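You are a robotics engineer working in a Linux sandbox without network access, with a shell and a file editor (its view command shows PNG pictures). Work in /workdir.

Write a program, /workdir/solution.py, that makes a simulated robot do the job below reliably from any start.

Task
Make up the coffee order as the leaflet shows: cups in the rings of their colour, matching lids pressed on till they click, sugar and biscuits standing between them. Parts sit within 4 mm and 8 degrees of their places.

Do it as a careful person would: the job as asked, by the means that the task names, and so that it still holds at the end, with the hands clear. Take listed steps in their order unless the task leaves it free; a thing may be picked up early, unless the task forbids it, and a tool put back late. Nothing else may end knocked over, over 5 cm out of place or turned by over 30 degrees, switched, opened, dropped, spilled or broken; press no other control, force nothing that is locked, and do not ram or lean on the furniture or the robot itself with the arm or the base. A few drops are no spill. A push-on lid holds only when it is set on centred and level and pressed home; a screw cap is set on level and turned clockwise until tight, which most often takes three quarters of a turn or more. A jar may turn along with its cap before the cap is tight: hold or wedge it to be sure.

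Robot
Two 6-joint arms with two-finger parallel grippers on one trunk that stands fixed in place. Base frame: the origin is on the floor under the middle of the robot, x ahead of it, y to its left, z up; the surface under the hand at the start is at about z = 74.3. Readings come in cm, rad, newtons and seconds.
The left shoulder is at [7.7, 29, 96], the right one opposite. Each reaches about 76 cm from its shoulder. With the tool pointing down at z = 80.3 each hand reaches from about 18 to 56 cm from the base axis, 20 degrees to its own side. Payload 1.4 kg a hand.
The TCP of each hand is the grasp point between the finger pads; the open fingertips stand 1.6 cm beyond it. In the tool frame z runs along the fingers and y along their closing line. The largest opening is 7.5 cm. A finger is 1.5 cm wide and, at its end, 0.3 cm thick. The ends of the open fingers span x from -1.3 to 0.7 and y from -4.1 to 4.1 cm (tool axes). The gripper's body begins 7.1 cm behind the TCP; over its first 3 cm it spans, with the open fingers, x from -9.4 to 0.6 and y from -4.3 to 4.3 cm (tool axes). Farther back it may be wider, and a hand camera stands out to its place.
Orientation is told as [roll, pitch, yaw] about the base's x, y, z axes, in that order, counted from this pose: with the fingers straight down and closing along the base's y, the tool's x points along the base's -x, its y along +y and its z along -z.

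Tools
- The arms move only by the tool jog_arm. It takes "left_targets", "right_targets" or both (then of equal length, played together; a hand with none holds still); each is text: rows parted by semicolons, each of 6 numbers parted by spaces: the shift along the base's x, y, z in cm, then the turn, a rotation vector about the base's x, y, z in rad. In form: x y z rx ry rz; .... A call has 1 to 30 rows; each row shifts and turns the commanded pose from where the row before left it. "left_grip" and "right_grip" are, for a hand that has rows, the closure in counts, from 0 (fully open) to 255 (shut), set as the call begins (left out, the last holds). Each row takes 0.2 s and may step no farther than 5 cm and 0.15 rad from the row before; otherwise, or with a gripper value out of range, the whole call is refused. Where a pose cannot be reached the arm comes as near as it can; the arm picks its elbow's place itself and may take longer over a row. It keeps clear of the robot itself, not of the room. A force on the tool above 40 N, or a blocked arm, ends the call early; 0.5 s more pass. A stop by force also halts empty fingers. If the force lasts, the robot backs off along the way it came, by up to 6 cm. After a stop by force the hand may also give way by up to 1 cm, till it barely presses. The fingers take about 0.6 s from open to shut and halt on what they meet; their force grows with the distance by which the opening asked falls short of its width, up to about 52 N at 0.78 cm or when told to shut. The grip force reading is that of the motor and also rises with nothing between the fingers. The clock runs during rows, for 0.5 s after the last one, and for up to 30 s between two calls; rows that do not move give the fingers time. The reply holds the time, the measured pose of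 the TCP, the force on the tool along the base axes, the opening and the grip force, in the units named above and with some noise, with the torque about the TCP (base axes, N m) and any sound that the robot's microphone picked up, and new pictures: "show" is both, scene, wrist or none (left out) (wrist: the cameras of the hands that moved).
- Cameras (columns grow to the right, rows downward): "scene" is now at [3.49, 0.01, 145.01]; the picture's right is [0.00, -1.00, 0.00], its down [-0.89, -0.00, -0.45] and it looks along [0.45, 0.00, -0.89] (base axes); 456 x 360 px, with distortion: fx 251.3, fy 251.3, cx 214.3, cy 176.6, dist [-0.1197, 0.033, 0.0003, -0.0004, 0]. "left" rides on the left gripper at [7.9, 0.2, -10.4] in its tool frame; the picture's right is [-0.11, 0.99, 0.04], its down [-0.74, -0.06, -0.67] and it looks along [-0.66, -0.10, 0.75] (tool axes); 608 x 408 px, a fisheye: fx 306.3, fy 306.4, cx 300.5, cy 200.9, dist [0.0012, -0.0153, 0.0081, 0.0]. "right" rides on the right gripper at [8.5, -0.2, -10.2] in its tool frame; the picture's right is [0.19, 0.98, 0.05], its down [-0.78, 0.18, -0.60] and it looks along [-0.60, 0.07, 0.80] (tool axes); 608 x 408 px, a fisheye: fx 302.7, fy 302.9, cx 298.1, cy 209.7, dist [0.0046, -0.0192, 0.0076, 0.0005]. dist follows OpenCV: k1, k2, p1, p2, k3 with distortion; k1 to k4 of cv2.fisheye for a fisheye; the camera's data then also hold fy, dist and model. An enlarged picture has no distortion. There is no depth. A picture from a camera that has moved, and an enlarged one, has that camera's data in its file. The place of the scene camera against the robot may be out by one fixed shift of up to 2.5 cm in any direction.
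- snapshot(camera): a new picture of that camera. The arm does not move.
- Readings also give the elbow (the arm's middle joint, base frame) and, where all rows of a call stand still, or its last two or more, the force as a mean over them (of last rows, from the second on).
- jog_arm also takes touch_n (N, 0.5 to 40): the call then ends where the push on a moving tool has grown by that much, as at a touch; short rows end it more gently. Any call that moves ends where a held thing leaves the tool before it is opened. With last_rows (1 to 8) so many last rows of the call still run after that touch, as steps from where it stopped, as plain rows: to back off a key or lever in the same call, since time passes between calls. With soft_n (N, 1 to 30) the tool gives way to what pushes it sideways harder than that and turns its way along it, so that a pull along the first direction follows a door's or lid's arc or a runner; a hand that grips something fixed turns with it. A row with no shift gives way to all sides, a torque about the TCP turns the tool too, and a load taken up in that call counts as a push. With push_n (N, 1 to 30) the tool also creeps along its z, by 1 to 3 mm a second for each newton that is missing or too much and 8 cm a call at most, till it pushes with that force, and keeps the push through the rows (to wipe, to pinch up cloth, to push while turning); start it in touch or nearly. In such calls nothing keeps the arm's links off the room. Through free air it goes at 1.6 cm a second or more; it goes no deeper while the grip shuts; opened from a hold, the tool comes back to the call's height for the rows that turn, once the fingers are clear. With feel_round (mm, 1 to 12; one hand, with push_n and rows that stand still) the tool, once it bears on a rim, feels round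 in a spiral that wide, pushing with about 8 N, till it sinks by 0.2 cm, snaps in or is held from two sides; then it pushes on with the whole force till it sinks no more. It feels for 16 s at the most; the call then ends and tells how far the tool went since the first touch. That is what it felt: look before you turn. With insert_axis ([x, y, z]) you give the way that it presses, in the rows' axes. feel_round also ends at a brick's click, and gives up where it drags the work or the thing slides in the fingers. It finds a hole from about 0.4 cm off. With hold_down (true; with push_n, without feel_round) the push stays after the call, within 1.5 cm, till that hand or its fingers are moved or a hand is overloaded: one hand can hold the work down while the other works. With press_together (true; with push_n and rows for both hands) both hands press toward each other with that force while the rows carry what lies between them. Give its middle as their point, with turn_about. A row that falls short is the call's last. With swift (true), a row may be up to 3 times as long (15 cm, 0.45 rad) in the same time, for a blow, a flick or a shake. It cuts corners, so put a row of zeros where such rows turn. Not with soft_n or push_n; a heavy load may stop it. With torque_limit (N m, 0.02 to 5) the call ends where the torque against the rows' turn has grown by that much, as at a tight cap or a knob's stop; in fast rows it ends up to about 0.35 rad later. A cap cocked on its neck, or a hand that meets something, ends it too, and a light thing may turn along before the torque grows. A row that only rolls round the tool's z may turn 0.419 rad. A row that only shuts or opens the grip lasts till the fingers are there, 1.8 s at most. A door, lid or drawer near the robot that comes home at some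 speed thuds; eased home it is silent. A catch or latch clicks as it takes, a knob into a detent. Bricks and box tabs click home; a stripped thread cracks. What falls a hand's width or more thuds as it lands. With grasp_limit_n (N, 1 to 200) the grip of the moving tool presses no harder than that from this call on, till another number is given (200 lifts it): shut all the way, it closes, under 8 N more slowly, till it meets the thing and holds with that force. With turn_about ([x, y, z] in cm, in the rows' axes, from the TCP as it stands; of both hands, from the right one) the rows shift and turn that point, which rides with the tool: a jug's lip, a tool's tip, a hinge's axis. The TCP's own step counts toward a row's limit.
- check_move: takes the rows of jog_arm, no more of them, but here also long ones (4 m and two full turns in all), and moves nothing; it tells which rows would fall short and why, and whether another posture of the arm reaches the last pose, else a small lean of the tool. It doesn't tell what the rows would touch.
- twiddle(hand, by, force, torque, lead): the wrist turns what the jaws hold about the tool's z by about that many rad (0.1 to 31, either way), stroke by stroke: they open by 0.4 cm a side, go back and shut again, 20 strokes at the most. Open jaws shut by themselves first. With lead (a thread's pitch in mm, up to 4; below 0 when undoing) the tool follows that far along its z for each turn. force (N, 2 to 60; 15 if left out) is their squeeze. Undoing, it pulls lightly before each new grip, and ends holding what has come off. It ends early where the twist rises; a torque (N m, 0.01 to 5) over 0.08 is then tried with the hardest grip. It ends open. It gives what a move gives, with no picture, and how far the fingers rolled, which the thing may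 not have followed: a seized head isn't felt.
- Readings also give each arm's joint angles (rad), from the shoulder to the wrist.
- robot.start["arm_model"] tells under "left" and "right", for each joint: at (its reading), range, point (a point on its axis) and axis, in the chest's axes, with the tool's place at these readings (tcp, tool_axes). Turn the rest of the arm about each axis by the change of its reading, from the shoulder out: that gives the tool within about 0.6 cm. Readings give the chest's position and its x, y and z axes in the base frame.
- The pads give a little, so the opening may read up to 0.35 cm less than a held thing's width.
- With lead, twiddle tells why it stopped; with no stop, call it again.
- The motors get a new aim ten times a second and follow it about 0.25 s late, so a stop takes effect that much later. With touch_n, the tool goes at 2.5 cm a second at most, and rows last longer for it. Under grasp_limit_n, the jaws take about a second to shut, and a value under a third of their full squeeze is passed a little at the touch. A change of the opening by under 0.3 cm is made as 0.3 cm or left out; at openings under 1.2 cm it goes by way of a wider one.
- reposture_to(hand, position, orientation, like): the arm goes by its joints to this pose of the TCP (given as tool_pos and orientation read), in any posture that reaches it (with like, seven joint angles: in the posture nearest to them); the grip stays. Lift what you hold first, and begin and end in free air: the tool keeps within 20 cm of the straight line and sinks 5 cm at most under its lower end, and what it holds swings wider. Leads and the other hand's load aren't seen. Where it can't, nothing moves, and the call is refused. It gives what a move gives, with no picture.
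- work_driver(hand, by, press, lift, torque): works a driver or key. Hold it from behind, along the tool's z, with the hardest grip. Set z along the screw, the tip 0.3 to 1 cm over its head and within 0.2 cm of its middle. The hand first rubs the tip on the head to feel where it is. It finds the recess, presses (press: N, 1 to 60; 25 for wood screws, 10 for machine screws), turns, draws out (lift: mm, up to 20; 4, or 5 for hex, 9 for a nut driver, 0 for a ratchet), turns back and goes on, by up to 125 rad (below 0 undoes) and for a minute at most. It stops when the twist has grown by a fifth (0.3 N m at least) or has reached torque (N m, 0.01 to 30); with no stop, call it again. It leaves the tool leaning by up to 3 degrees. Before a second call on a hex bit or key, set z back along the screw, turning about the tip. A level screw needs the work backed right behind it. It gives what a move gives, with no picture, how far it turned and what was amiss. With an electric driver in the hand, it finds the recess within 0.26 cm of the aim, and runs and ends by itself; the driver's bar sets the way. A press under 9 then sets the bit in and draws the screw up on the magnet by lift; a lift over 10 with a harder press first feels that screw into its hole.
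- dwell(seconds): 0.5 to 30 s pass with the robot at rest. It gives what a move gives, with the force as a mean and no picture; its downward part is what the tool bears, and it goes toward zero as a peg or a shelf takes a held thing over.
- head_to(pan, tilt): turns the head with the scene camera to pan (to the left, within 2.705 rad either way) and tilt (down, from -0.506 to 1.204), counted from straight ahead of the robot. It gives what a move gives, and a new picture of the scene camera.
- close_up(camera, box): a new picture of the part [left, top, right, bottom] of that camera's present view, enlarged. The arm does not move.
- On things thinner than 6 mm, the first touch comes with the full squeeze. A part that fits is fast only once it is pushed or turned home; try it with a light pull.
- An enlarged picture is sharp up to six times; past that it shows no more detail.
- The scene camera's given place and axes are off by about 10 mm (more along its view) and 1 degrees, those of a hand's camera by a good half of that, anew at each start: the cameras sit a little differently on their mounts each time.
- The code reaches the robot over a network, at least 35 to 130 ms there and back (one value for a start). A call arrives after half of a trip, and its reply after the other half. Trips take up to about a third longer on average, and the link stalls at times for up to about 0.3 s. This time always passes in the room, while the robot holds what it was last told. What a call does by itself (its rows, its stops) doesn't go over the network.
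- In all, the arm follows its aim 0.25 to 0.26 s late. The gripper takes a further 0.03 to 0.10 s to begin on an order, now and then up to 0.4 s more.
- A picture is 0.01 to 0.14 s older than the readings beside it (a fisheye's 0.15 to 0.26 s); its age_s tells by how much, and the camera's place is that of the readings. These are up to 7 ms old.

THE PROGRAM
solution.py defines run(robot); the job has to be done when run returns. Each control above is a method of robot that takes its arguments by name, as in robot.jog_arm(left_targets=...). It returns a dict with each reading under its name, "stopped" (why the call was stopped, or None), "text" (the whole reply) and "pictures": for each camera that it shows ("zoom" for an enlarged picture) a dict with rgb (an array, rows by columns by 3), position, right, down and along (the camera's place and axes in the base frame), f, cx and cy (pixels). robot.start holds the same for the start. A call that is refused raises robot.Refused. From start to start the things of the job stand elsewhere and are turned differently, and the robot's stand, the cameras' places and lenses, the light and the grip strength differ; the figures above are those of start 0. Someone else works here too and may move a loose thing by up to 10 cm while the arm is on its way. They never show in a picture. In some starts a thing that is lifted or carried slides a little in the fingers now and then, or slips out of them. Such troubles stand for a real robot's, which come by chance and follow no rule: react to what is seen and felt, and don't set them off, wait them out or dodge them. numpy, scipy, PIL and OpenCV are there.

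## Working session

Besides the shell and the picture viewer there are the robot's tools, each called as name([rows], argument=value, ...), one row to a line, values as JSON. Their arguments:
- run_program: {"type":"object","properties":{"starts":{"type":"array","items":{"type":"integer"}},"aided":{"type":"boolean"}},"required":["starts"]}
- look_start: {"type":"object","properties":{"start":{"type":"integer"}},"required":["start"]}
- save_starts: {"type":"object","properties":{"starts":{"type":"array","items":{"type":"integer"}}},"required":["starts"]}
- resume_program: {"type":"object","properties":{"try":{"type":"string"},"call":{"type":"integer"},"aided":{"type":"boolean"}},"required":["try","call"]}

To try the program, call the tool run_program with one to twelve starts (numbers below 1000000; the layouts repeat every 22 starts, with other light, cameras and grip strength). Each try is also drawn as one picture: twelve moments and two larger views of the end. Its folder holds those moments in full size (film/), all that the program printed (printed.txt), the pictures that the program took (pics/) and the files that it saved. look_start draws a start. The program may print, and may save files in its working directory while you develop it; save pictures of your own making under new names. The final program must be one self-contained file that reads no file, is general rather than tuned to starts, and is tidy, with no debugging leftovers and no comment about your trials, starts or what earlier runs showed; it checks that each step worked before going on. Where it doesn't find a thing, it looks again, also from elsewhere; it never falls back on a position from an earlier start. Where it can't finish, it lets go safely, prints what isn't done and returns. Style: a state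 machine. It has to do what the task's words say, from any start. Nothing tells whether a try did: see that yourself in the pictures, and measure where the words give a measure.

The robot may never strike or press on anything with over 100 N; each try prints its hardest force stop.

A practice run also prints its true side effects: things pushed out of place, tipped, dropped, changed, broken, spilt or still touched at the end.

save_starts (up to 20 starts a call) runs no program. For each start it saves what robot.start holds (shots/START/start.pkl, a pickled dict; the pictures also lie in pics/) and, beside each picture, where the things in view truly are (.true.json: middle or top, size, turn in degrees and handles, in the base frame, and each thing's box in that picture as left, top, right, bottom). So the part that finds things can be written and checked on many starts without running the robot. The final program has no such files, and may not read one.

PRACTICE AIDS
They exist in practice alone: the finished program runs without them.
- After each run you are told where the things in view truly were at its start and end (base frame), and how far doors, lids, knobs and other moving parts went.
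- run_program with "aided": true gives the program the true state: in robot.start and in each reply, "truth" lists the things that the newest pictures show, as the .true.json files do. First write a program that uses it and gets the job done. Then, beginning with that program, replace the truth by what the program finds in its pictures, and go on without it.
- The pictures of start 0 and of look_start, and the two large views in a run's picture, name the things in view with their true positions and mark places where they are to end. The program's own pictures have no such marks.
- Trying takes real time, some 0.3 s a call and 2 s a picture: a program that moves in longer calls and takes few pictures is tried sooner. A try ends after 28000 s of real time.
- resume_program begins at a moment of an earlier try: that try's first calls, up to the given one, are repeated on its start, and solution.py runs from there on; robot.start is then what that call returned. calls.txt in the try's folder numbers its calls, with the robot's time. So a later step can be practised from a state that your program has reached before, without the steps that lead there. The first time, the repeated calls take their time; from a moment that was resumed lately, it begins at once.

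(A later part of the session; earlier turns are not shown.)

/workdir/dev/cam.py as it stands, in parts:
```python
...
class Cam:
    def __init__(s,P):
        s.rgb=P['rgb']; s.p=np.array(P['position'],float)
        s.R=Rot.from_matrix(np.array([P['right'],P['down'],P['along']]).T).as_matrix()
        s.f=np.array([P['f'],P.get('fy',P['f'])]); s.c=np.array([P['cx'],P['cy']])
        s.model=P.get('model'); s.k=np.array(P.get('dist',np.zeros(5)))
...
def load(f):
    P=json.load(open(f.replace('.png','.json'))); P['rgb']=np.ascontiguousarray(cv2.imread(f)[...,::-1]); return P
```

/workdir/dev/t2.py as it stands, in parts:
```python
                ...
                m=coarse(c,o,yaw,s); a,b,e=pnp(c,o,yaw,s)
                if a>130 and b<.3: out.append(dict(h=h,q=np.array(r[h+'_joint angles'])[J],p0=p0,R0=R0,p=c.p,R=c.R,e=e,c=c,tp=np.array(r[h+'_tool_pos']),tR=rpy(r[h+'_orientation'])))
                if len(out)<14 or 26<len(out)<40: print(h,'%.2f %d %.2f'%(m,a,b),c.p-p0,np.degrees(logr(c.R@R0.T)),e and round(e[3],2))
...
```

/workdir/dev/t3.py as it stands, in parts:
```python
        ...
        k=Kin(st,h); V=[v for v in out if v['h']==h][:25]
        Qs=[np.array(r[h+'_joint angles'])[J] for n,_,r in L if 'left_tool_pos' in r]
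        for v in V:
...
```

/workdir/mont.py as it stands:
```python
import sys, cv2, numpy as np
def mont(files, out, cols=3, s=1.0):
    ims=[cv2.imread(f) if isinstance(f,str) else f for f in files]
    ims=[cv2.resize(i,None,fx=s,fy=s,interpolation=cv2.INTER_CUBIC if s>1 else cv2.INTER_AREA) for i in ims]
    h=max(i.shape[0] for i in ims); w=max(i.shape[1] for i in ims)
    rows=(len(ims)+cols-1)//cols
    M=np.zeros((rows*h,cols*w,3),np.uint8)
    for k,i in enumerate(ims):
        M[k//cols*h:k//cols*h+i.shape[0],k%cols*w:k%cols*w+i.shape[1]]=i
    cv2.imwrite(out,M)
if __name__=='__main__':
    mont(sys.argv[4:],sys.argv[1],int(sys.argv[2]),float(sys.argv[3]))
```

View /workdir/v/a.png

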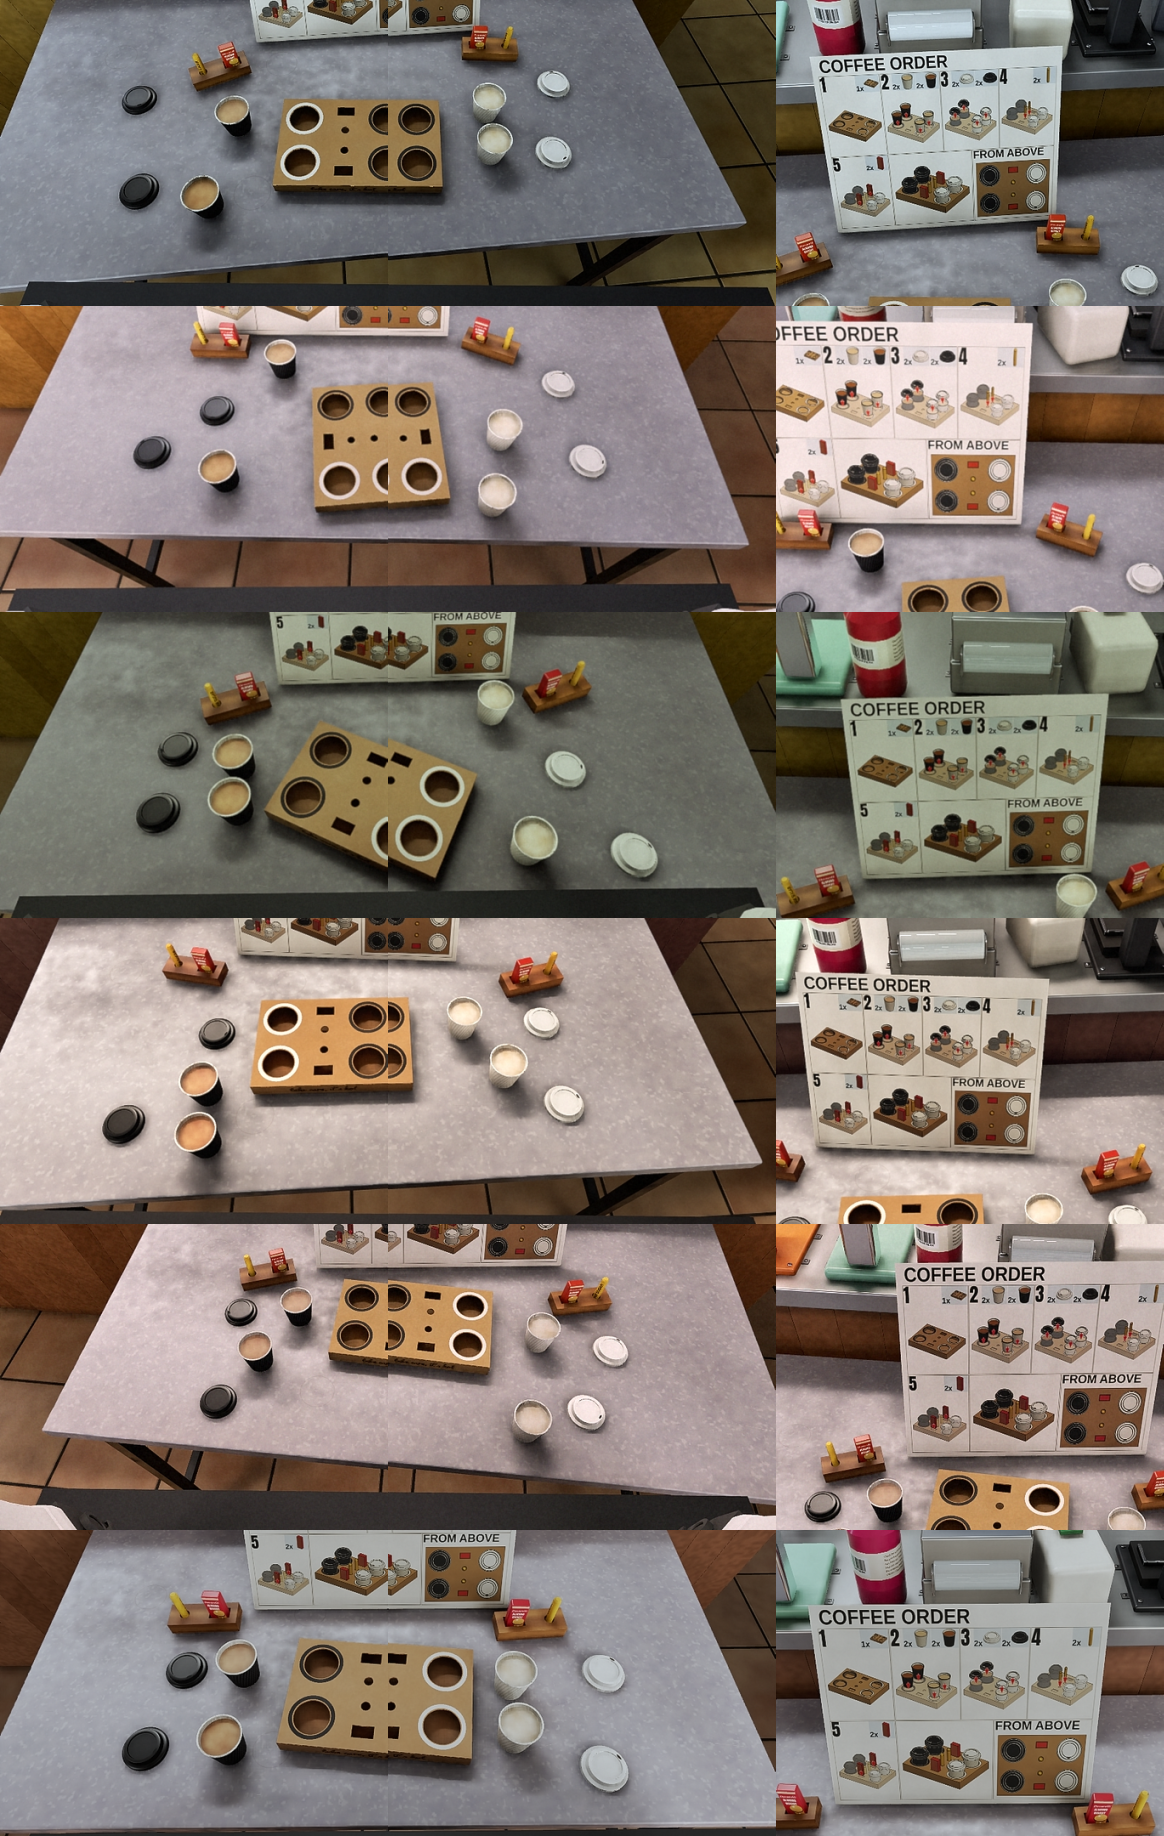

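View /workdir/v/b.png

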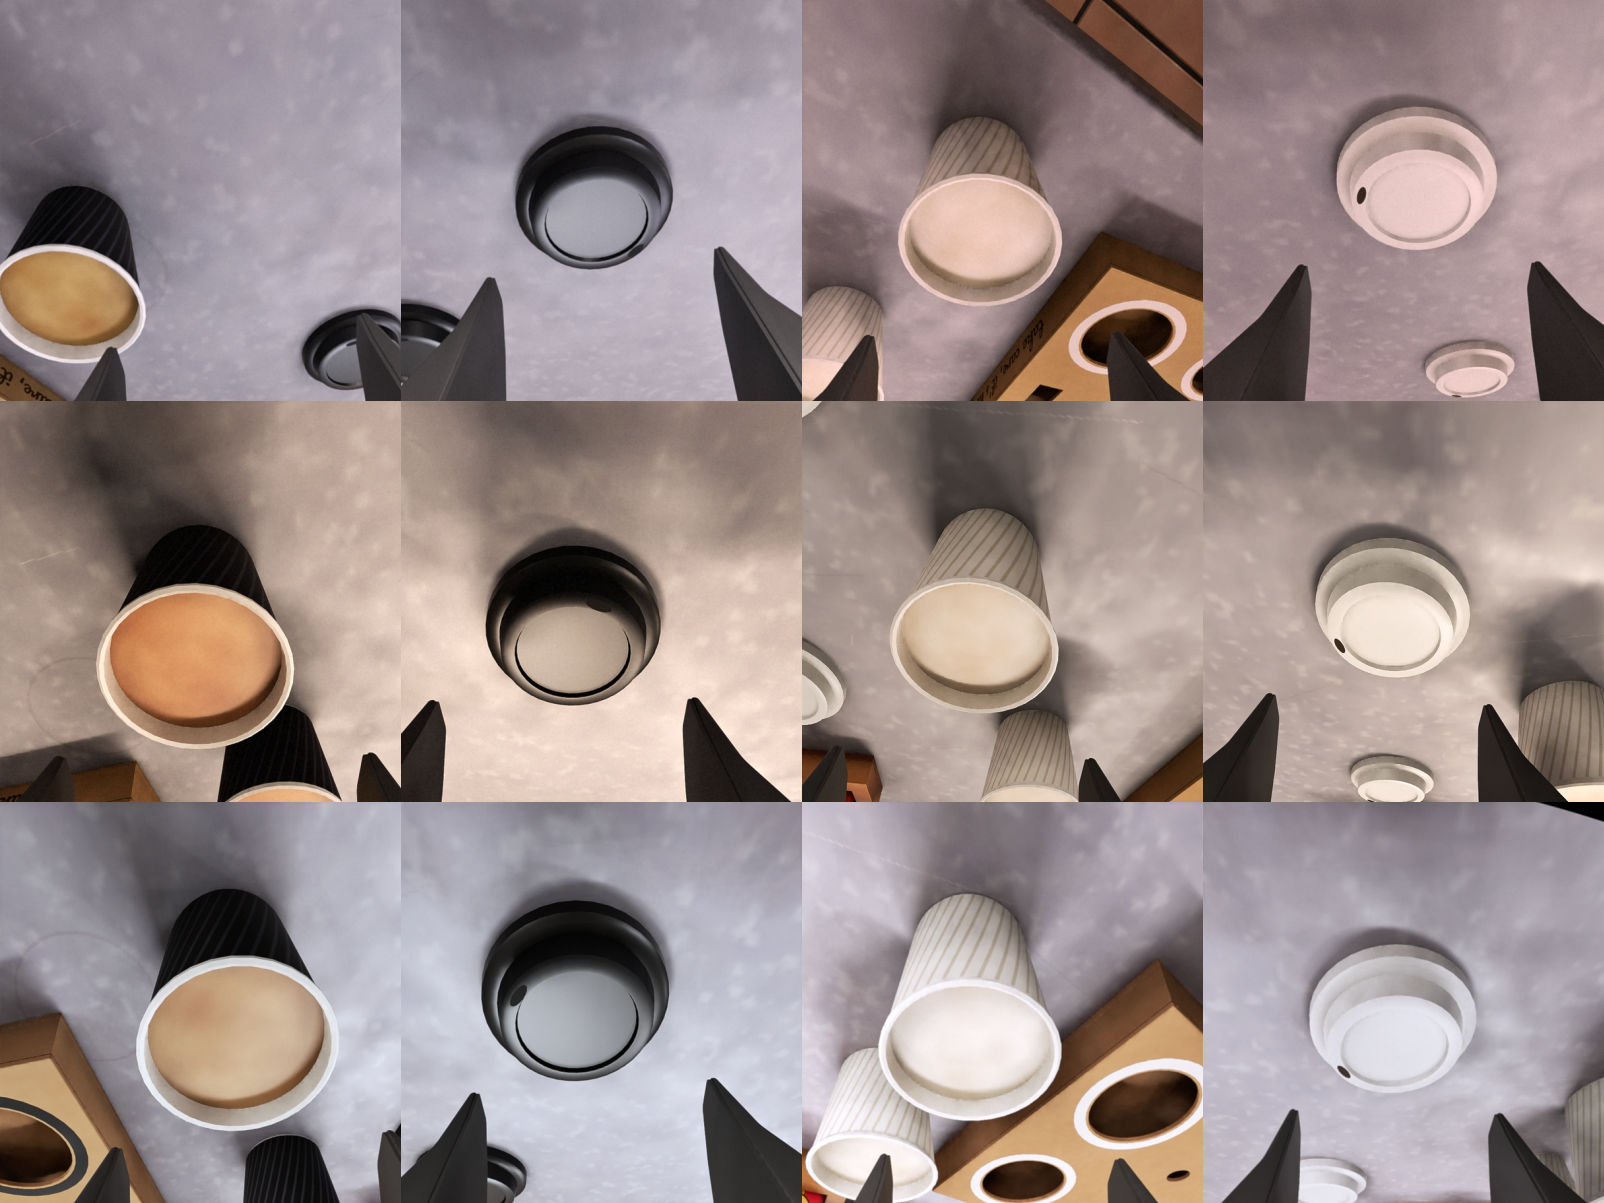

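```bash
cd /workdir; mkdir -p parts; cat > parts/1_base.py <<'E'
"""Make up the coffee order: cups, lids, sugar sticks and biscuits go into the carrier.

Every thing is found by fitting its outline to the edges in a picture. The arms and the
cameras are first calibrated against the pattern on the carrier; from then on all poses
are 4 x 4 matrices in that calibrated frame. Lengths are in cm and angles in rad.
"""
import itertools
from dataclasses import dataclass, replace
from enum import Enum, auto

import cv2
import numpy as np
from numpy.linalg import inv, norm
from scipy.optimize import least_squares
from scipy.spatial import ConvexHull
from scipy.spatial.transform import Rotation

DEG = np.pi / 180
UP = np.array([0.0, 0.0, 1.0])
FINGERS_DOWN = np.diag([-1.0, 1.0, -1.0])


# ---------------------------------------------------------------- poses

def frame(rotation=np.eye(3), position=(0, 0, 0)):
    pose = np.eye(4)
    pose[:3, :3], pose[:3, 3] = rotation, position
    return pose


def turn(vector):
    return cv2.Rodrigues(np.array(vector, float))[0]


def upright(position, yaw=0.0):
    return frame(turn(yaw * UP), position)


def nudged(pose, step):
    """The pose shifted by step[:3] and turned about its own origin by step[3:]."""
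    return frame(turn(step[3:]) @ pose[:3, :3], pose[:3, 3] + step[:3])


def shifted(pose, shift):
    return frame(pose[:3, :3], pose[:3, 3] + shift)


def gap(goal, pose):
    """The step that takes pose to goal."""
    rotation = Rotation.from_matrix(goal[:3, :3] @ pose[:3, :3].T)
    return np.r_[goal[:3, 3] - pose[:3, 3], rotation.as_rotvec()]


def put(pose, points):
    return np.asarray(points, float) @ pose[:3, :3].T + pose[:3, 3]


def unit(vectors):
    return vectors / np.maximum(norm(vectors, axis=-1, keepdims=True), 1e-12)


def bearing(vector):
    return np.arctan2(vector[1], vector[0])


def yaw_of(pose):
    return bearing(pose[:, 0])


def tilt_of(pose):
    return np.arccos(np.clip(pose[2, 2], -1, 1))


def wrapped(angle, period=2 * np.pi):
    return (angle + period / 2) % period - period / 2


def tool_axes(heading, lean, roll=0.0):
    """The fingers point down, leaning toward the heading, and close across it."""
    return turn([0, 0, heading]) @ turn([0, -lean, 0]) @ turn([roll, 0, 0]) @ FINGERS_DOWN


def lattice(xs, ys, zs):
    return np.array(list(itertools.product(xs, ys, zs)), float)


# ---------------------------------------------------------------- pictures

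class View:
    """A picture with its lens and the pose of its camera."""

    def __init__(self, picture):
        self.rgb = cv2.GaussianBlur(np.asarray(picture["rgb"], np.float32), (0, 0), 0.7)
        self.size = np.array(self.rgb.shape[1::-1])
        axes = np.array([picture["right"], picture["down"], picture["along"]]).T
        self.pose = frame(Rotation.from_matrix(axes).as_matrix(), picture["position"])
        self.focal = np.array([picture["f"], picture.get("fy", picture["f"])])
        self.centre = np.array([picture["cx"], picture["cy"]])
        self.fisheye = picture.get("model") == "fisheye"
        self.dist = picture.get("dist", np.zeros(4))
        self.gradients = {}

    def project(self, points):
        local = (np.asarray(points, float) - self.pose[:3, 3]) @ self.pose[:3, :3]
        radius = np.hypot(local[..., 0], local[..., 1]) + 1e-9
        angle = np.arctan2(radius, local[..., 2])
        k = self.dist
        if self.fisheye:
            bent = angle * np.polyval([k[3], k[2], k[1], k[0], 1], angle ** 2)
        else:
            slope = np.tan(np.minimum(angle, 1.4))
            bent = slope * np.polyval([k[1], k[0], 1], slope ** 2)
        return local[..., :2] * (bent / radius)[..., None] * self.focal + self.centre

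    def shows(self, pixels, border=3):
        return np.all((pixels > border) & (pixels < self.size - 1 - border), axis=-1)

    def pixels_per_cm(self, point):
        return self.focal[0] / norm(point - self.pose[:3, 3], axis=-1)

    def sample(self, pixels, image=None):
        """Values of the picture, or of an image like it, at a 2-D array of pixels."""
        image = self.rgb if image is None else image
        return cv2.remap(image, pixels.astype(np.float32), None, cv2.INTER_LINEAR,
                         borderMode=cv2.BORDER_REPLICATE)

    def gradient(self, blur):
        """Colour steps across columns and across rows, spread over so many pixels."""
        blur = max(1, round(blur))
        if blur not in self.gradients:
            soft = cv2.GaussianBlur(self.rgb, (0, 0), blur)
            self.gradients[blur] = [np.gradient(soft, axis=axis) * 2.5 * blur for axis in (1, 0)]
        return self.gradients[blur]

    def box_round(self, points):
        pixels = self.project(points)
        low = np.clip(pixels.min(axis=0), 0, self.size - 40)
        high = np.clip(pixels.max(axis=0), low + 40, self.size)
        return [float(value) for value in (*low, *high)]


E
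cat > parts/2_shapes.py <<'E'
# ---------------------------------------------------------------- shapes

# A tint weighs red, green and blue so that the inside of an outline scores above its outside.
ANY = (0.0, 0.0, 0.0)
DARK = (-0.5, -0.3, -0.2)
LIGHT = (0.1, 0.3, 0.6)
YELLOW = (0.0, 0.7, -0.7)
RED = (0.7, -0.7, 0.0)
BROWN = (0.7, 0.0, -0.7)

# Sizes of the set at scale 1; the scale itself is measured.
CARRIER_HALF, CARRIER_TOP, CARRIER_FLOOR = (12.2, 9.0), 3.0, 0.4
RING_AT, RING_RADIUS, WELL_RADIUS = (7.8, 4.6), 3.5, 2.7
SLOT_AT, SLOT_HALF = 6.2, (1.625, 0.925)
HOLE_AT, HOLE_RADIUS = 2.1, 0.7
CADDY_FLOOR, CADDY_TOP = 0.6, 2.6
CUP_RADIUS, CUP_HEIGHT = 3.1, 6.2
LID_RADIUS, LID_SHOULDER, DOME_RADIUS, LID_HEIGHT = 3.36, 0.7, 2.6, 1.6
STICK_RADIUS, STICK_LENGTH = 0.55, 7.4
BISCUIT_HALF, BISCUIT_LENGTH = (1.5, 0.8), 7.2

OPENING = 7.5
FINGERTIP = 1.6


def circle(radius, z, count=48, centre=(0, 0)):
    angles = np.arange(count) * 2 * np.pi / count
    return np.c_[centre[0] + radius * np.cos(angles), centre[1] + radius * np.sin(angles),
                 np.full(count, z)]


def rectangle(half, z, centre=(0, 0)):
    corners = np.array([(1, 1), (-1, 1), (-1, -1), (1, -1)]) * half + centre
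    return np.c_[corners, np.full(4, z)]


def revolved(profile, count=48):
    return np.vstack([circle(radius, z, count) for radius, z in profile])


def edge_samples(start, end, spacing, face_a, face_b, inside, tint):
    """Rows of: point, direction, normals of the two faces that meet, inner point, tint."""
    count = max(1, round(norm(end - start) / spacing))
    return [(start + (end - start) * (i + 0.5) / count, unit(end - start), face_a, face_b,
             inside, tint) for i in range(count)]


class Solid:
    """A convex part of a thing. With no tint it only hides what lies behind it."""

    def __init__(self, corners, tint=None, spacing=0.4):
        self.corners = corners = np.asarray(corners, float)
        hull = ConvexHull(corners)
        self.planes = np.unique(hull.equations.round(5), axis=0)
        faces, rows = hull.equations[:, :3], []
        for a, neighbours in enumerate(hull.neighbors if tint else []):
            for across, b in enumerate(neighbours):
                if a < b and faces[a] @ faces[b] < 0.99999:
                    start, end = corners[np.delete(hull.simplices[a], across)]
                    rows += edge_samples(start, end, spacing, faces[a], faces[b],
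                                         corners.mean(axis=0), tint)
        self.edges = np.reshape(rows, (-1, 6, 3))

    def crossed(self, eye, points, margin, reach=1.0):
        """Whether the line from the eye to each point meets the solid grown by the margin."""
        room = margin - self.planes[:, :3] @ eye - self.planes[:, 3]
        rate = (points - eye) @ self.planes[:, :3].T + 1e-12
        enter = np.where(rate < 0, room / rate, 0).max(axis=1)
        leave = np.where(rate > 0, room / rate, reach).min(axis=1)
        return enter < np.minimum(leave, reach)

    def distance(self, points):
        return (points @ self.planes[:, :3].T + self.planes[:, 3]).max(axis=-1)


class Shape:
    """Solids, and marks: closed lines on level faces, each with its tint."""

    def __init__(self, solids, marks=()):
        self.solids = solids
        self.corners = np.vstack([solid.corners for solid in solids])
        rows = []
        for line, tint in marks:
            for start, end in zip(line, np.roll(line, 1, axis=0)):
                rows += edge_samples(start, end, 0.4, UP, np.zeros(3), line.mean(axis=0), tint)
        self.marks = np.reshape(rows, (-1, 6, 3))

    def outline(self, eye):
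        """The edge samples that show from the eye: the silhouette and the marks."""
        shown = []
        for owner, edges in [(solid, solid.edges) for solid in self.solids] + [(None, self.marks)]:
            facing = np.einsum("nfk,nk->nf", edges[:, 2:4], eye - edges[:, 0]) > 0
            edges = edges[facing[:, 0] != facing[:, 1]]
            for solid in self.solids:
                if solid is not owner:
                    margin, reach = (-0.03, 1.0) if owner is None else (0.01, 2.0)
                    edges = edges[~solid.crossed(eye, edges[:, 0], margin, reach)]
            shown.append(edges)
        return np.vstack(shown)


def carrier_shape():
    marks = []
    for side in (1, -1):
        for end, tint in ((1, LIGHT), (-1, DARK)):
            centre = (end * RING_AT[0], side * RING_AT[1])
            marks.append((circle(RING_RADIUS, CARRIER_TOP, 48, centre), tint))
        marks.append((rectangle(SLOT_HALF, CARRIER_TOP, (0, side * SLOT_AT)), DARK))
        marks.append((circle(HOLE_RADIUS, CARRIER_TOP, 20, (0, side * HOLE_AT)), DARK))
    block = np.vstack([rectangle(CARRIER_HALF, z) for z in (0, CARRIER_TOP)])
    return Shape([Solid(block, BROWN, 1.2)], marks)


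def cup_shape(tint):
    wall = Solid(revolved([(2.2, 0), (CUP_RADIUS - 0.12, CUP_HEIGHT - 0.2)]), tint)
    rim = Solid(revolved([(CUP_RADIUS, CUP_HEIGHT - 0.16), (CUP_RADIUS, CUP_HEIGHT - 0.04)]), ANY)
    return Shape([wall, rim], [(circle(CUP_RADIUS, CUP_HEIGHT - 0.16), LIGHT)])


def lid_shape(tint):
    skirt = revolved([(LID_RADIUS, 0), (LID_RADIUS, 0.45), (DOME_RADIUS + 0.3, LID_SHOULDER)])
    dome = revolved([(DOME_RADIUS, LID_SHOULDER), (DOME_RADIUS - 0.05, LID_HEIGHT - 0.05)])
    return Shape([Solid(skirt, tint), Solid(dome, tint)])


def stick_shape():
    profile = [(0.3, 0), (STICK_RADIUS, 0.5), (STICK_RADIUS, STICK_LENGTH - 0.5), (0.3, STICK_LENGTH)]
    return Shape([Solid(revolved(profile, 20), YELLOW, 0.25)])


def biscuit_shape():
    block = np.vstack([rectangle(BISCUIT_HALF, z) for z in (0, BISCUIT_LENGTH)])
    return Shape([Solid(block, RED, 0.25)])


# Cross-sections of a finger in tool axes: z, x from, x to, thickness.
FINGER = [(FINGERTIP, -0.45, 0.6, 0.2), (-1.3, -2.75, 0.6, 0.67), (-3.6, -5.4, 0.6, 1.7),
          (-5.6, -9.2, 0.6, 2.6)]


def finger_shape(side):
    def section(z, back, front, thickness):
        return lattice((back, front), (0, side * thickness), (z,))
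    return Shape([Solid(np.vstack([section(*a), section(*b)])) for a, b in zip(FINGER, FINGER[1:])])


def fingertips_shape():
    """The ends of the two open fingers."""
    solids = []
    for side in (1, -1):
        for i, solid in enumerate(finger_shape(side).solids):
            corners = solid.corners + (0, side * OPENING / 2, 0)
            solids.append(Solid(corners, None if i else DARK, 0.07))
    return Shape(solids)


SHAPES = {
    "carrier": carrier_shape(),
    "black cup": cup_shape(DARK), "white cup": cup_shape(ANY),
    "black lid": lid_shape(DARK), "white lid": lid_shape(ANY),
    "sugar stick": stick_shape(), "biscuit": biscuit_shape(),
    "caddy": Shape([Solid(lattice((-5.8, 5.8), (-2.2, 2.2), (0, CADDY_TOP)), BROWN)]),
    "left finger": finger_shape(1), "right finger": finger_shape(-1),
    "palm": Shape([Solid(lattice((-9.4, 0.6), (-6.5, 6.5), (-8.5, -5.6)))]),
    "fingertips": fingertips_shape(),
}


@dataclass(eq=False)
class Thing:
    """A shape at a pose; the origin is the middle of its foot. A fit adds how well it matched."""
    name: str
    pose: np.ndarray
    scale: float = 1.0
    match: float = 0.0
    seen: int = 0
    information: np.ndarray = None

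    @property
    def kind(self):
        return self.name.split()[-1]

    @property
    def position(self):
        return self.pose[:3, 3]

    def world(self, points):
        return put(self.pose, np.multiply(points, self.scale))

    def local(self, points):
        return (points - self.position) @ self.pose[:3, :3] / self.scale

    def corners(self):
        return self.world(SHAPES[self.name].corners)

    def moved(self, motion):
        return replace(self, pose=motion @ self.pose)

    def distance(self, points):
        local = self.local(points)
        return self.scale * np.min([s.distance(local) for s in SHAPES[self.name].solids], axis=0)

    def hides(self, eye, points):
        eye, points = self.local(eye), self.local(points)
        return np.any([s.crossed(eye, points, 0.12) for s in SHAPES[self.name].solids], axis=0)


# ---------------------------------------------------------------- fitting outlines

def outline(view, thing, screens=()):
    """Points of the thing's outline that no screen hides, their pixels, normals and tints."""
    eye = view.pose[:3, 3]
    edges = SHAPES[thing.name].outline(thing.local(eye))
    edges = edges[view.shows(view.project(thing.world(edges[:, 0])))]
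    for screen in screens:
        edges = edges[~screen.hides(eye, thing.world(edges[:, 0]))]
    points = thing.world(edges[:, 0])
    pixels = view.project(points)
    along = unit(view.project(thing.world(edges[:, 0] + 0.01 * edges[:, 1])) - pixels)
    inward = view.project(thing.world(0.99 * edges[:, 0] + 0.01 * edges[:, 4])) - pixels
    normals = along[:, ::-1] * (1, -1)
    normals *= np.where((normals * inward).sum(axis=1) > 0, -1, 1)[:, None]
    return points, pixels, normals, edges[:, 5]


def edge_strength(steps, tints):
    """How well outward colour steps (points x places x rgb) suit the tint of each point."""
    tinted = -np.einsum("npk,nk->np", steps, tints)
    return np.where(tints.any(axis=1)[:, None], tinted, 0.6 * norm(steps, axis=2))


def sweep(view, thing, shifts, blur, screens=()):
    """For each shift of the thing, the share of its outline that lies within blur of an edge."""
    points, _, normals, tints = outline(view, thing, screens)
    if len(points) < 10:
        return np.zeros(len(shifts))
    stride = 1 + len(points) // 80
    points, normals, tints = points[::stride], normals[::stride], tints[::stride]
    pixels = view.project(points[:, None] + shifts)
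    across, down = view.gradient(blur * view.pixels_per_cm(thing.position))
    steps = (view.sample(pixels, across) * normals[:, None, :1]
             + view.sample(pixels, down) * normals[:, None, 1:])
    return (np.tanh(edge_strength(steps, tints) / 20) * view.shows(pixels)).mean(axis=0)


def nearest_edges(view, pixels, normals, tints, window):
    """Offsets along the normals to the best edges within the window, and which are real."""
    offsets = np.arange(-np.ceil(window) - 1.5, np.ceil(window) + 1.6, 0.5)
    colours = view.sample(pixels[:, None] + normals[:, None] * offsets[:, None])
    strength = edge_strength(colours[:, 4:] - colours[:, :-4], tints)
    before, here, after = strength[:, :-2], strength[:, 1:-1], strength[:, 2:]
    peaks = np.where((here >= before) & (here > after) & (here > 3), here, 0)
    offsets = offsets[3:-3]
    best = (np.sqrt(peaks) * np.exp(-0.5 * (offsets / window) ** 2)).argmax(axis=1)
    at = np.arange(len(pixels)), best
    bend = np.minimum(before[at] - 2 * here[at] + after[at], -1e-6)
    return offsets[best] + np.clip(0.25 * (before[at] - after[at]) / bend, -0.5, 0.5), peaks[at] > 0


def fit(view, thing, doubt, screens=(), window=0.4):
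    """The thing moved onto the picture's edges. doubt is the spread of its six pose values."""
    prior, firmness = thing.pose, np.diag(1 / np.maximum(doubt, 1e-5) ** 2)
    per_cm = view.pixels_per_cm(thing.position)
    close = np.hypot(0.9, 0.035 * per_cm)
    for share in (1, 0.7, 0.5, 0.35, 0.25, 0.2):
        points, pixels, normals, tints = outline(view, thing, screens)
        if len(points) < 12:
            return replace(thing, match=0.0, seen=0)
        reach = max(share * window * per_cm, 2 * close)
        offsets, real = nearest_edges(view, pixels, normals, tints, reach)
        slopes = (view.project(points[:, None] + 0.01 * np.eye(3)) - pixels[:, None]) / 0.01
        pull = np.einsum("nak,nk->na", slopes, normals)
        jacobian = np.c_[pull, np.cross(points - thing.position, pull)]
        step, back = np.zeros(6), gap(prior, thing.pose)
        for spread in (reach, reach / 2, reach / 4, reach / 6):
            weights = real / (1 + ((offsets - jacobian @ step) / spread) ** 2) / close ** 2
            information = jacobian.T @ (jacobian * weights[:, None])
            step = np.linalg.solve(information + firmness,
                                   jacobian.T @ (weights * offsets) + firmness @ back)
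        hits = real & (abs(offsets - jacobian @ step) < close)
        thing = replace(thing, pose=nudged(thing.pose, step), match=hits.mean(), seen=hits.sum(),
                        information=information)
    return thing


def seek(view, thing, radius, doubt, screens=(), axes=np.eye(3), yaws=(0,)):
    """The best fit of the thing within the radius, along the first two of the axes."""
    spacing = max(0.12, radius / 16)
    span = np.arange(-radius, radius + spacing / 2, spacing)
    shifts = lattice(span, span, (0,)) @ axes.T
    starts = []
    for yaw in yaws:
        turned = replace(thing, pose=nudged(thing.pose, np.r_[0, 0, 0, yaw * UP]))
        scores = sweep(view, turned, shifts, 0.7 * spacing, screens)
        for _ in range(2):
            best = scores.argmax()
            starts.append((scores[best], shifted(turned.pose, shifts[best])))
            scores[norm(shifts - shifts[best], axis=1) < 3 * spacing] = -1
    starts.sort(key=lambda start: -start[0])
    fits = [fit(view, replace(thing, pose=pose), doubt, screens) for _, pose in starts[:3]]
    return max(fits, key=lambda found: found.match * np.sqrt(found.seen))


def doubts(across, height, tilt=0.0, yaw=0.0):
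    return np.array([across, across, height, tilt * DEG, tilt * DEG, yaw * DEG])


def shade_and_warmth(rgb):
    rgb = rgb.astype(np.float32) + 12
    warmth = (rgb[..., 0] - rgb[..., 2]) / (rgb[..., 0] + rgb[..., 2])
    return np.dstack([np.sqrt(rgb.mean(axis=2) / 255), 1.2 * warmth])


def carrier_pattern(yaw, scale, cell):
    """How the empty carrier looks from above, with rows along x and columns along y."""
    span = np.arange(-16, 16.01, cell) / scale
    u, v = np.meshgrid(span, span, indexing="ij")
    x, y = u * np.cos(yaw) + v * np.sin(yaw), abs(v * np.cos(yaw) - u * np.sin(yaw))
    from_ring = np.hypot(abs(x) - RING_AT[0], y - RING_AT[1])
    rgb = np.full(x.shape + (3,), 150)
    rgb[(abs(x) < CARRIER_HALF[0]) & (y < CARRIER_HALF[1])] = (200, 165, 105)
    rgb[(from_ring < RING_RADIUS) & (x > 0)] = 245
    rgb[(from_ring < RING_RADIUS) & (x < 0)] = 60
    rgb[from_ring < WELL_RADIUS] = (70, 50, 25)
    rgb[np.hypot(x, y - HOLE_AT) < HOLE_RADIUS] = (20, 12, 5)
    rgb[(abs(x) < SLOT_HALF[0]) & (abs(y - SLOT_AT) < SLOT_HALF[1])] = (20, 12, 5)
    return shade_and_warmth(rgb)


def find_carrier(view, guess, radius, yaws, screens=()):
    """The carrier within the radius of the guess, turned from it by about one of the yaws."""
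    cell = 0.4
    top, eye = guess.world(CARRIER_TOP * UP), view.pose[:3, 3]
    span = np.arange(-radius - 16, radius + 16.01, cell)
    pixels = view.project(top + lattice(span, span, (0,)).reshape(len(span), -1, 3))
    plan = shade_and_warmth(view.sample(pixels))
    plan[~view.shows(pixels)] = plan.mean(axis=(0, 1))
    starts = []
    for yaw, zoom in itertools.product(yaw_of(guess.pose) + yaws, (0.88, 0.94, 1, 1.06, 1.13)):
        pattern = carrier_pattern(yaw, zoom * guess.scale, cell)
        _, score, _, (column, row) = cv2.minMaxLoc(cv2.matchTemplate(plan, pattern, cv2.TM_CCOEFF_NORMED))
        middle = eye + (top + (row * cell - radius, column * cell - radius, 0) - eye) / zoom
        starts.append((score, upright(middle - guess.scale * CARRIER_TOP * UP, yaw)))
    starts.sort(key=lambda start: -start[0])
    fits = []
    for _, pose in starts[:4]:
        rough = fit(view, replace(guess, pose=pose), doubts(2, 2, 4, 4), screens, window=0.9)
        fits.append(fit(view, rough, doubts(2, 2, 4, 4), screens))
    return max(fits, key=lambda found: found.seen)


E
cat > dev/dbg.py <<'E'
import sys,glob,types,pickle,cv2,numpy as np
sys.path[:0]=['/workdir']
from mont import mont
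np.set_printoptions(precision=2,suppress=True,linewidth=200)
def source(): return ''.join(open(f).read() for f in sorted(glob.glob('/workdir/parts/*.py')))
def module():
    m=types.ModuleType('S'); sys.modules['S']=m; open('/tmp/S.py','w').write(source()); exec(compile(source(),'/tmp/S.py','exec'),m.__dict__); return m
S=module()
def draw(view,things,screens=(),crop=None,size=400,txt=''):
    k=3; I=cv2.resize(np.clip(view.rgb,0,255).astype(np.uint8)[...,::-1],None,fx=k,fy=k,interpolation=cv2.INTER_CUBIC); A=[]
    for t,col in zip(things,[(0,255,0),(255,0,255),(255,255,0),(0,0,255)]*9):
        _,px,_,_=S.outline(view,t,screens); A.append(px)
        for u in (px+.5)*k-.5: cv2.circle(I,(int(u[0]*8),int(u[1]*8)),10 if crop else 20,col,-1,cv2.LINE_AA,3)
    if crop and len(np.vstack(A)):
        A=np.vstack(A)*k; c=(A.min(0)+A.max(0))/2; w=(A.max(0)-A.min(0)).max()*crop
        I=cv2.getRectSubPix(I,(int(w),int(w)),tuple(c))
    I=cv2.resize(I,(size,int(size*I.shape[0]/I.shape[1])),interpolation=cv2.INTER_AREA)
    cv2.putText(I,txt,(3,14),0,.45,(0,255,255),1,cv2.LINE_AA)
    return I
def tool(r,h):
    a,b,c=r[h+'_orientation']; return S.frame(S.tool_axes(c,-b,a),r[h+'_tool_pos'])
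E
cat > dev/t6.py <<'E'
from dbg import *
ims=[]
for s in (2,3,4,5,6,8):
    L=pickle.load(open(f'/workdir/runs/006_start{s}/log.pkl','rb'))
    Z=[(r,L[i-1][2],k['camera']) for i,(n,k,r) in enumerate(L) if n=='close_up']
    for h in('left','right'):
      for r,pr,_ in [z for z in Z if z[2]==h][:2]:
        v=S.View(r['pictures']['zoom']); v.pose=S.inv(tool(pr,h))@v.pose
        t=S.seek(v,S.Thing('fingertips',np.eye(4)),1.5,S.doubts(.6,.6,.6,.6),axes=v.pose[:3,:3])
        t=S.fit(v,t,S.doubts(.6,.6,.6,.6),window=.2)
        g=S.gap(t.pose,np.eye(4)); print(s,h,'%.2f'%t.match,t.seen,g[:3],np.degrees(g[3:]),v.pose[:3,3])
      ims.append(draw(v,[t],crop=1.05,size=800)[230:570])
mont(ims[:6],'/workdir/v/a.png',2)
E
cd dev; time python3 t6.py
```

```text
2 left 0.73 163 [-0.08 -0.71  0.17] [-0.01 -0.72 -0.47] [ 7.74  0.18 -9.94]
2 left 0.73 163 [-0.1  -0.7   0.21] [ 0.31 -0.7  -0.39] [ 7.73  0.22 -9.91]
2 right 0.84 190 [-0.7   0.37 -0.67] [-0.48 -1.49 -0.13] [  8.03  -1.1  -10.08]
2 right 0.72 161 [-0.71  0.38 -0.63] [-0.61 -1.19 -0.35] [  8.01  -1.07 -10.04]
3 left 0.79 178 [0.35 0.29 0.87] [ 0.24 -0.14  0.31] [  8.39   0.79 -10.2 ]
3 left 0.75 167 [0.36 0.32 0.89] [ 0.11 -0.34  0.33] [  8.4    0.84 -10.22]
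3 right 0.74 166 [ 0.4  -0.07  0.54] [ 0.02 -0.65  0.22] [ 8.03 -0.66 -9.91]
3 right 0.73 163 [ 0.4  -0.12  0.49] [-0.3  -0.53 -0.16] [ 8.05 -0.68 -9.96]
4 left 0.82 184 [ 0.41 -0.13  0.66] [-0.05 -1.1   0.68] [  8.55   0.27 -10.28]
4 left 0.79 176 [ 0.43 -0.16  0.67] [-0.28 -0.54 -0.16] [  8.57   0.3  -10.24]
4 right 0.71 160 [ 0.31 -0.22 -0.48] [ 0.02 -0.62 -0.04] [ 8.5  -0.87 -9.96]
4 right 0.83 185 [ 0.32 -0.22 -0.49] [-0.1  -0.65  0.79] [ 8.52 -0.91 -9.99]
5 left 0.42 94 [0.14 0.05 0.37] [-1.31  0.28  0.21] [ 8.    0.31 -9.99]
5 left 0.58 130 [ 0.09 -0.91  0.36] [ 0.68 -0.23 -0.63] [ 8.04  0.29 -9.97]
5 right 0.81 182 [-0.57 -0.43  0.13] [ 0.58 -0.46  1.07] [  7.71  -0.24 -10.03]
5 right 0.82 184 [-0.55 -0.5   0.1 ] [ 0.18 -0.09 -0.54] [  7.73  -0.27 -10.02]
6 left 0.83 186 [-0.05  0.32  0.03] [-0.21 -0.83  0.63] [ 8.36  1.15 -9.92]
6 left 0.83 185 [-0.02  0.34  0.06] [ 0.15 -0.96  0.19] [ 8.39  1.2  -9.89]
6 right 0.47 106 [-0.3   0.83  0.77] [ 0.2  -0.33  0.82] [  8.36  -0.96 -10.17]
6 right 0.68 152 [ 0.51  0.27 -0.59] [-0.04 -0.74  0.6 ] [  8.4   -0.96 -10.2 ]
8 left 0.74 165 [ 0.77  0.43 -0.08] [-0.34 -0.64  0.8 ] [  7.96   0.15 -10.25]
8 left 0.83 186 [ 0.78  0.43 -0.1 ] [-0.16 -0.58  0.57] [  7.97   0.15 -10.27]
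8 right 0.76 172 [-1.2   0.2   0.32] [-0.52 -0.82  0.54] [ 7.44 -1.28 -9.82]
8 right 0.76 170 [-1.2   0.2   0.28] [-0.73 -0.84  0.66] [ 7.44 -1.31 -9.88]
real	0m1.921s
user	0m2.013s
sys	0m0.133s
```

View /workdir/v/a.png

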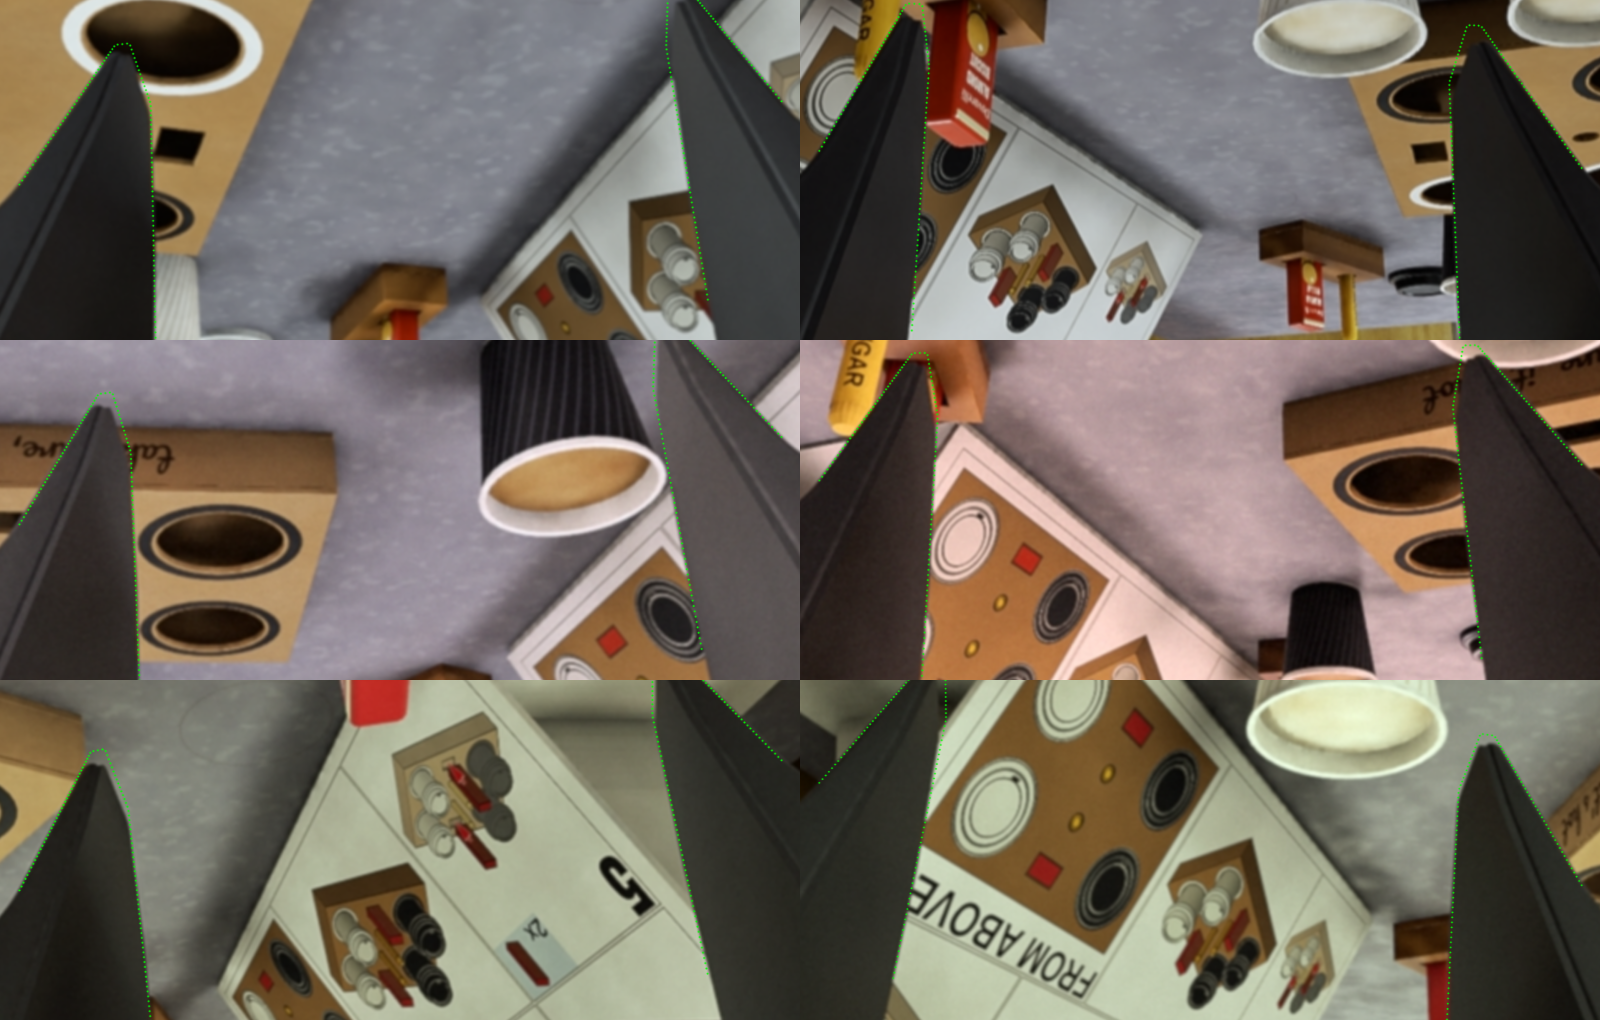

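```bash
cd /workdir; cat >> dev/dbg.py <<'E'
def tune(name,make,x0,cases,doubt,steps,rounds=4,win=.2):
    """coordinate search of shape parameters; cases: [view,thing,screens]"""
    def cost(x,keep=False):
        make(x); c=0
        for k in cases:
            v,t,sc=k
            f=S.fit(v,t,doubt,sc,window=win)
            if keep: k.append(f) if False else None; res.append(f)
            P,px,n,ti=S.outline(v,f,sc); o,real=S.nearest_edges(v,px,n,ti,.15*v.pixels_per_cm(f.position)); o=o/v.pixels_per_cm(f.position)
            c+=np.mean(np.log1p((np.where(real,o,.15)/.015)**2))
        return c/len(cases)
    x=np.array(x0,float); st=np.array(steps,float)*np.ones(len(x)); best=cost(x)
    for r in range(rounds):
        for i in range(len(x)):
            for sg in (1,-1):
                moved=False
                while True:
                    y=x.copy(); y[i]+=sg*st[i]; c=cost(y)
                    if c<best-1e-4: best,x,moved=c,y,True
                    else: break
                if moved: break
        print(r,'%.3f'%best,np.round(x,3).tolist()); st*=.6
    res=[]; cost(x,True); return x,res
E
cat > dev/t6.py <<'E'
from dbg import *
C=[]
for s in (2,3,4,5,6,8):
    L=pickle.load(open(f'/workdir/runs/006_start{s}/log.pkl','rb'))
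    Z=[(r,L[i-1][2],k['camera']) for i,(n,k,r) in enumerate(L) if n=='close_up']
    for h in('left','right'):
      for r,pr,_ in [z for z in Z if z[2]==h][:2]:
        v=S.View(r['pictures']['zoom']); 
        if s==2: print(S.gap(v.pose,S.View(pr['pictures'][h]).pose),v.centre,v.focal)
        v.pose=S.inv(tool(pr,h))@v.pose
        t=S.seek(v,S.Thing('fingertips',np.eye(4)),1.5,S.doubts(.6,.6,.6,.6),axes=v.pose[:3,:3])
        if t.match>.7: C.append([v,S.Thing('fingertips',S.frame(position=t.position)),()])
def make(x):
    S.FINGER[0]=(1.6,x[0],.6,x[1]); S.FINGER[1]=(-1.,x[2],x[3],x[4]); S.SHAPES['fingertips']=S.fingertips_shape()
x,res=tune('f',make,[-.5,.18,-2.5,.72,.62],C[::2],S.doubts(.6,.6,.3,.3),[.06,.02,.1,.06,.03],win=.3)
print([round(f.match,2) for f in res]); G=np.array([S.gap(f.pose,np.eye(4))*[1,1,1,57,57,57] for f in res]); print(G.mean(0),G.std(0))
mont([draw(c[0],[f],crop=1.1,size=800)[200:570] for c,f in zip(C[::2],res)][:4],'/workdir/v/a.png',2)
E
cd dev; time python3 t6.py
```

```text
[ 0.  0.  0.  0. -0. -0.] [306.4 337.5] [608.3 608.3]
[ 0.  0.  0. -0.  0.  0.] [307. 338.] [606.5 606.5]
[0. 0. 0. 0. 0. 0.] [339.  384.8] [619.1 619.1]
[-0.01  0.    0.    0.   -0.    0.  ] [338.5 383.8] [616.4 616.4]
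0 0.801 [-0.74, 0.28, -2.6, 0.72, 0.65]
1 0.687 [-0.596, 0.28, -2.6, 0.72, 0.65]
2 0.678 [-0.574, 0.287, -2.6, 0.72, 0.661]
3 0.678 [-0.574, 0.287, -2.6, 0.72, 0.661]
[np.float64(0.83), np.float64(0.94), np.float64(0.92), np.float64(0.94), np.float64(0.9), np.float64(0.9), np.float64(0.93), np.float64(0.93), np.float64(0.88), np.float64(0.93), np.float64(0.97)]
[-0.08  0.02 -0.15 -0.09  0.01  0.06] [0.58 0.35 0.49 0.21 0.09 0.16]
real	0m9.147s
user	0m9.058s
sys	0m0.332s
```

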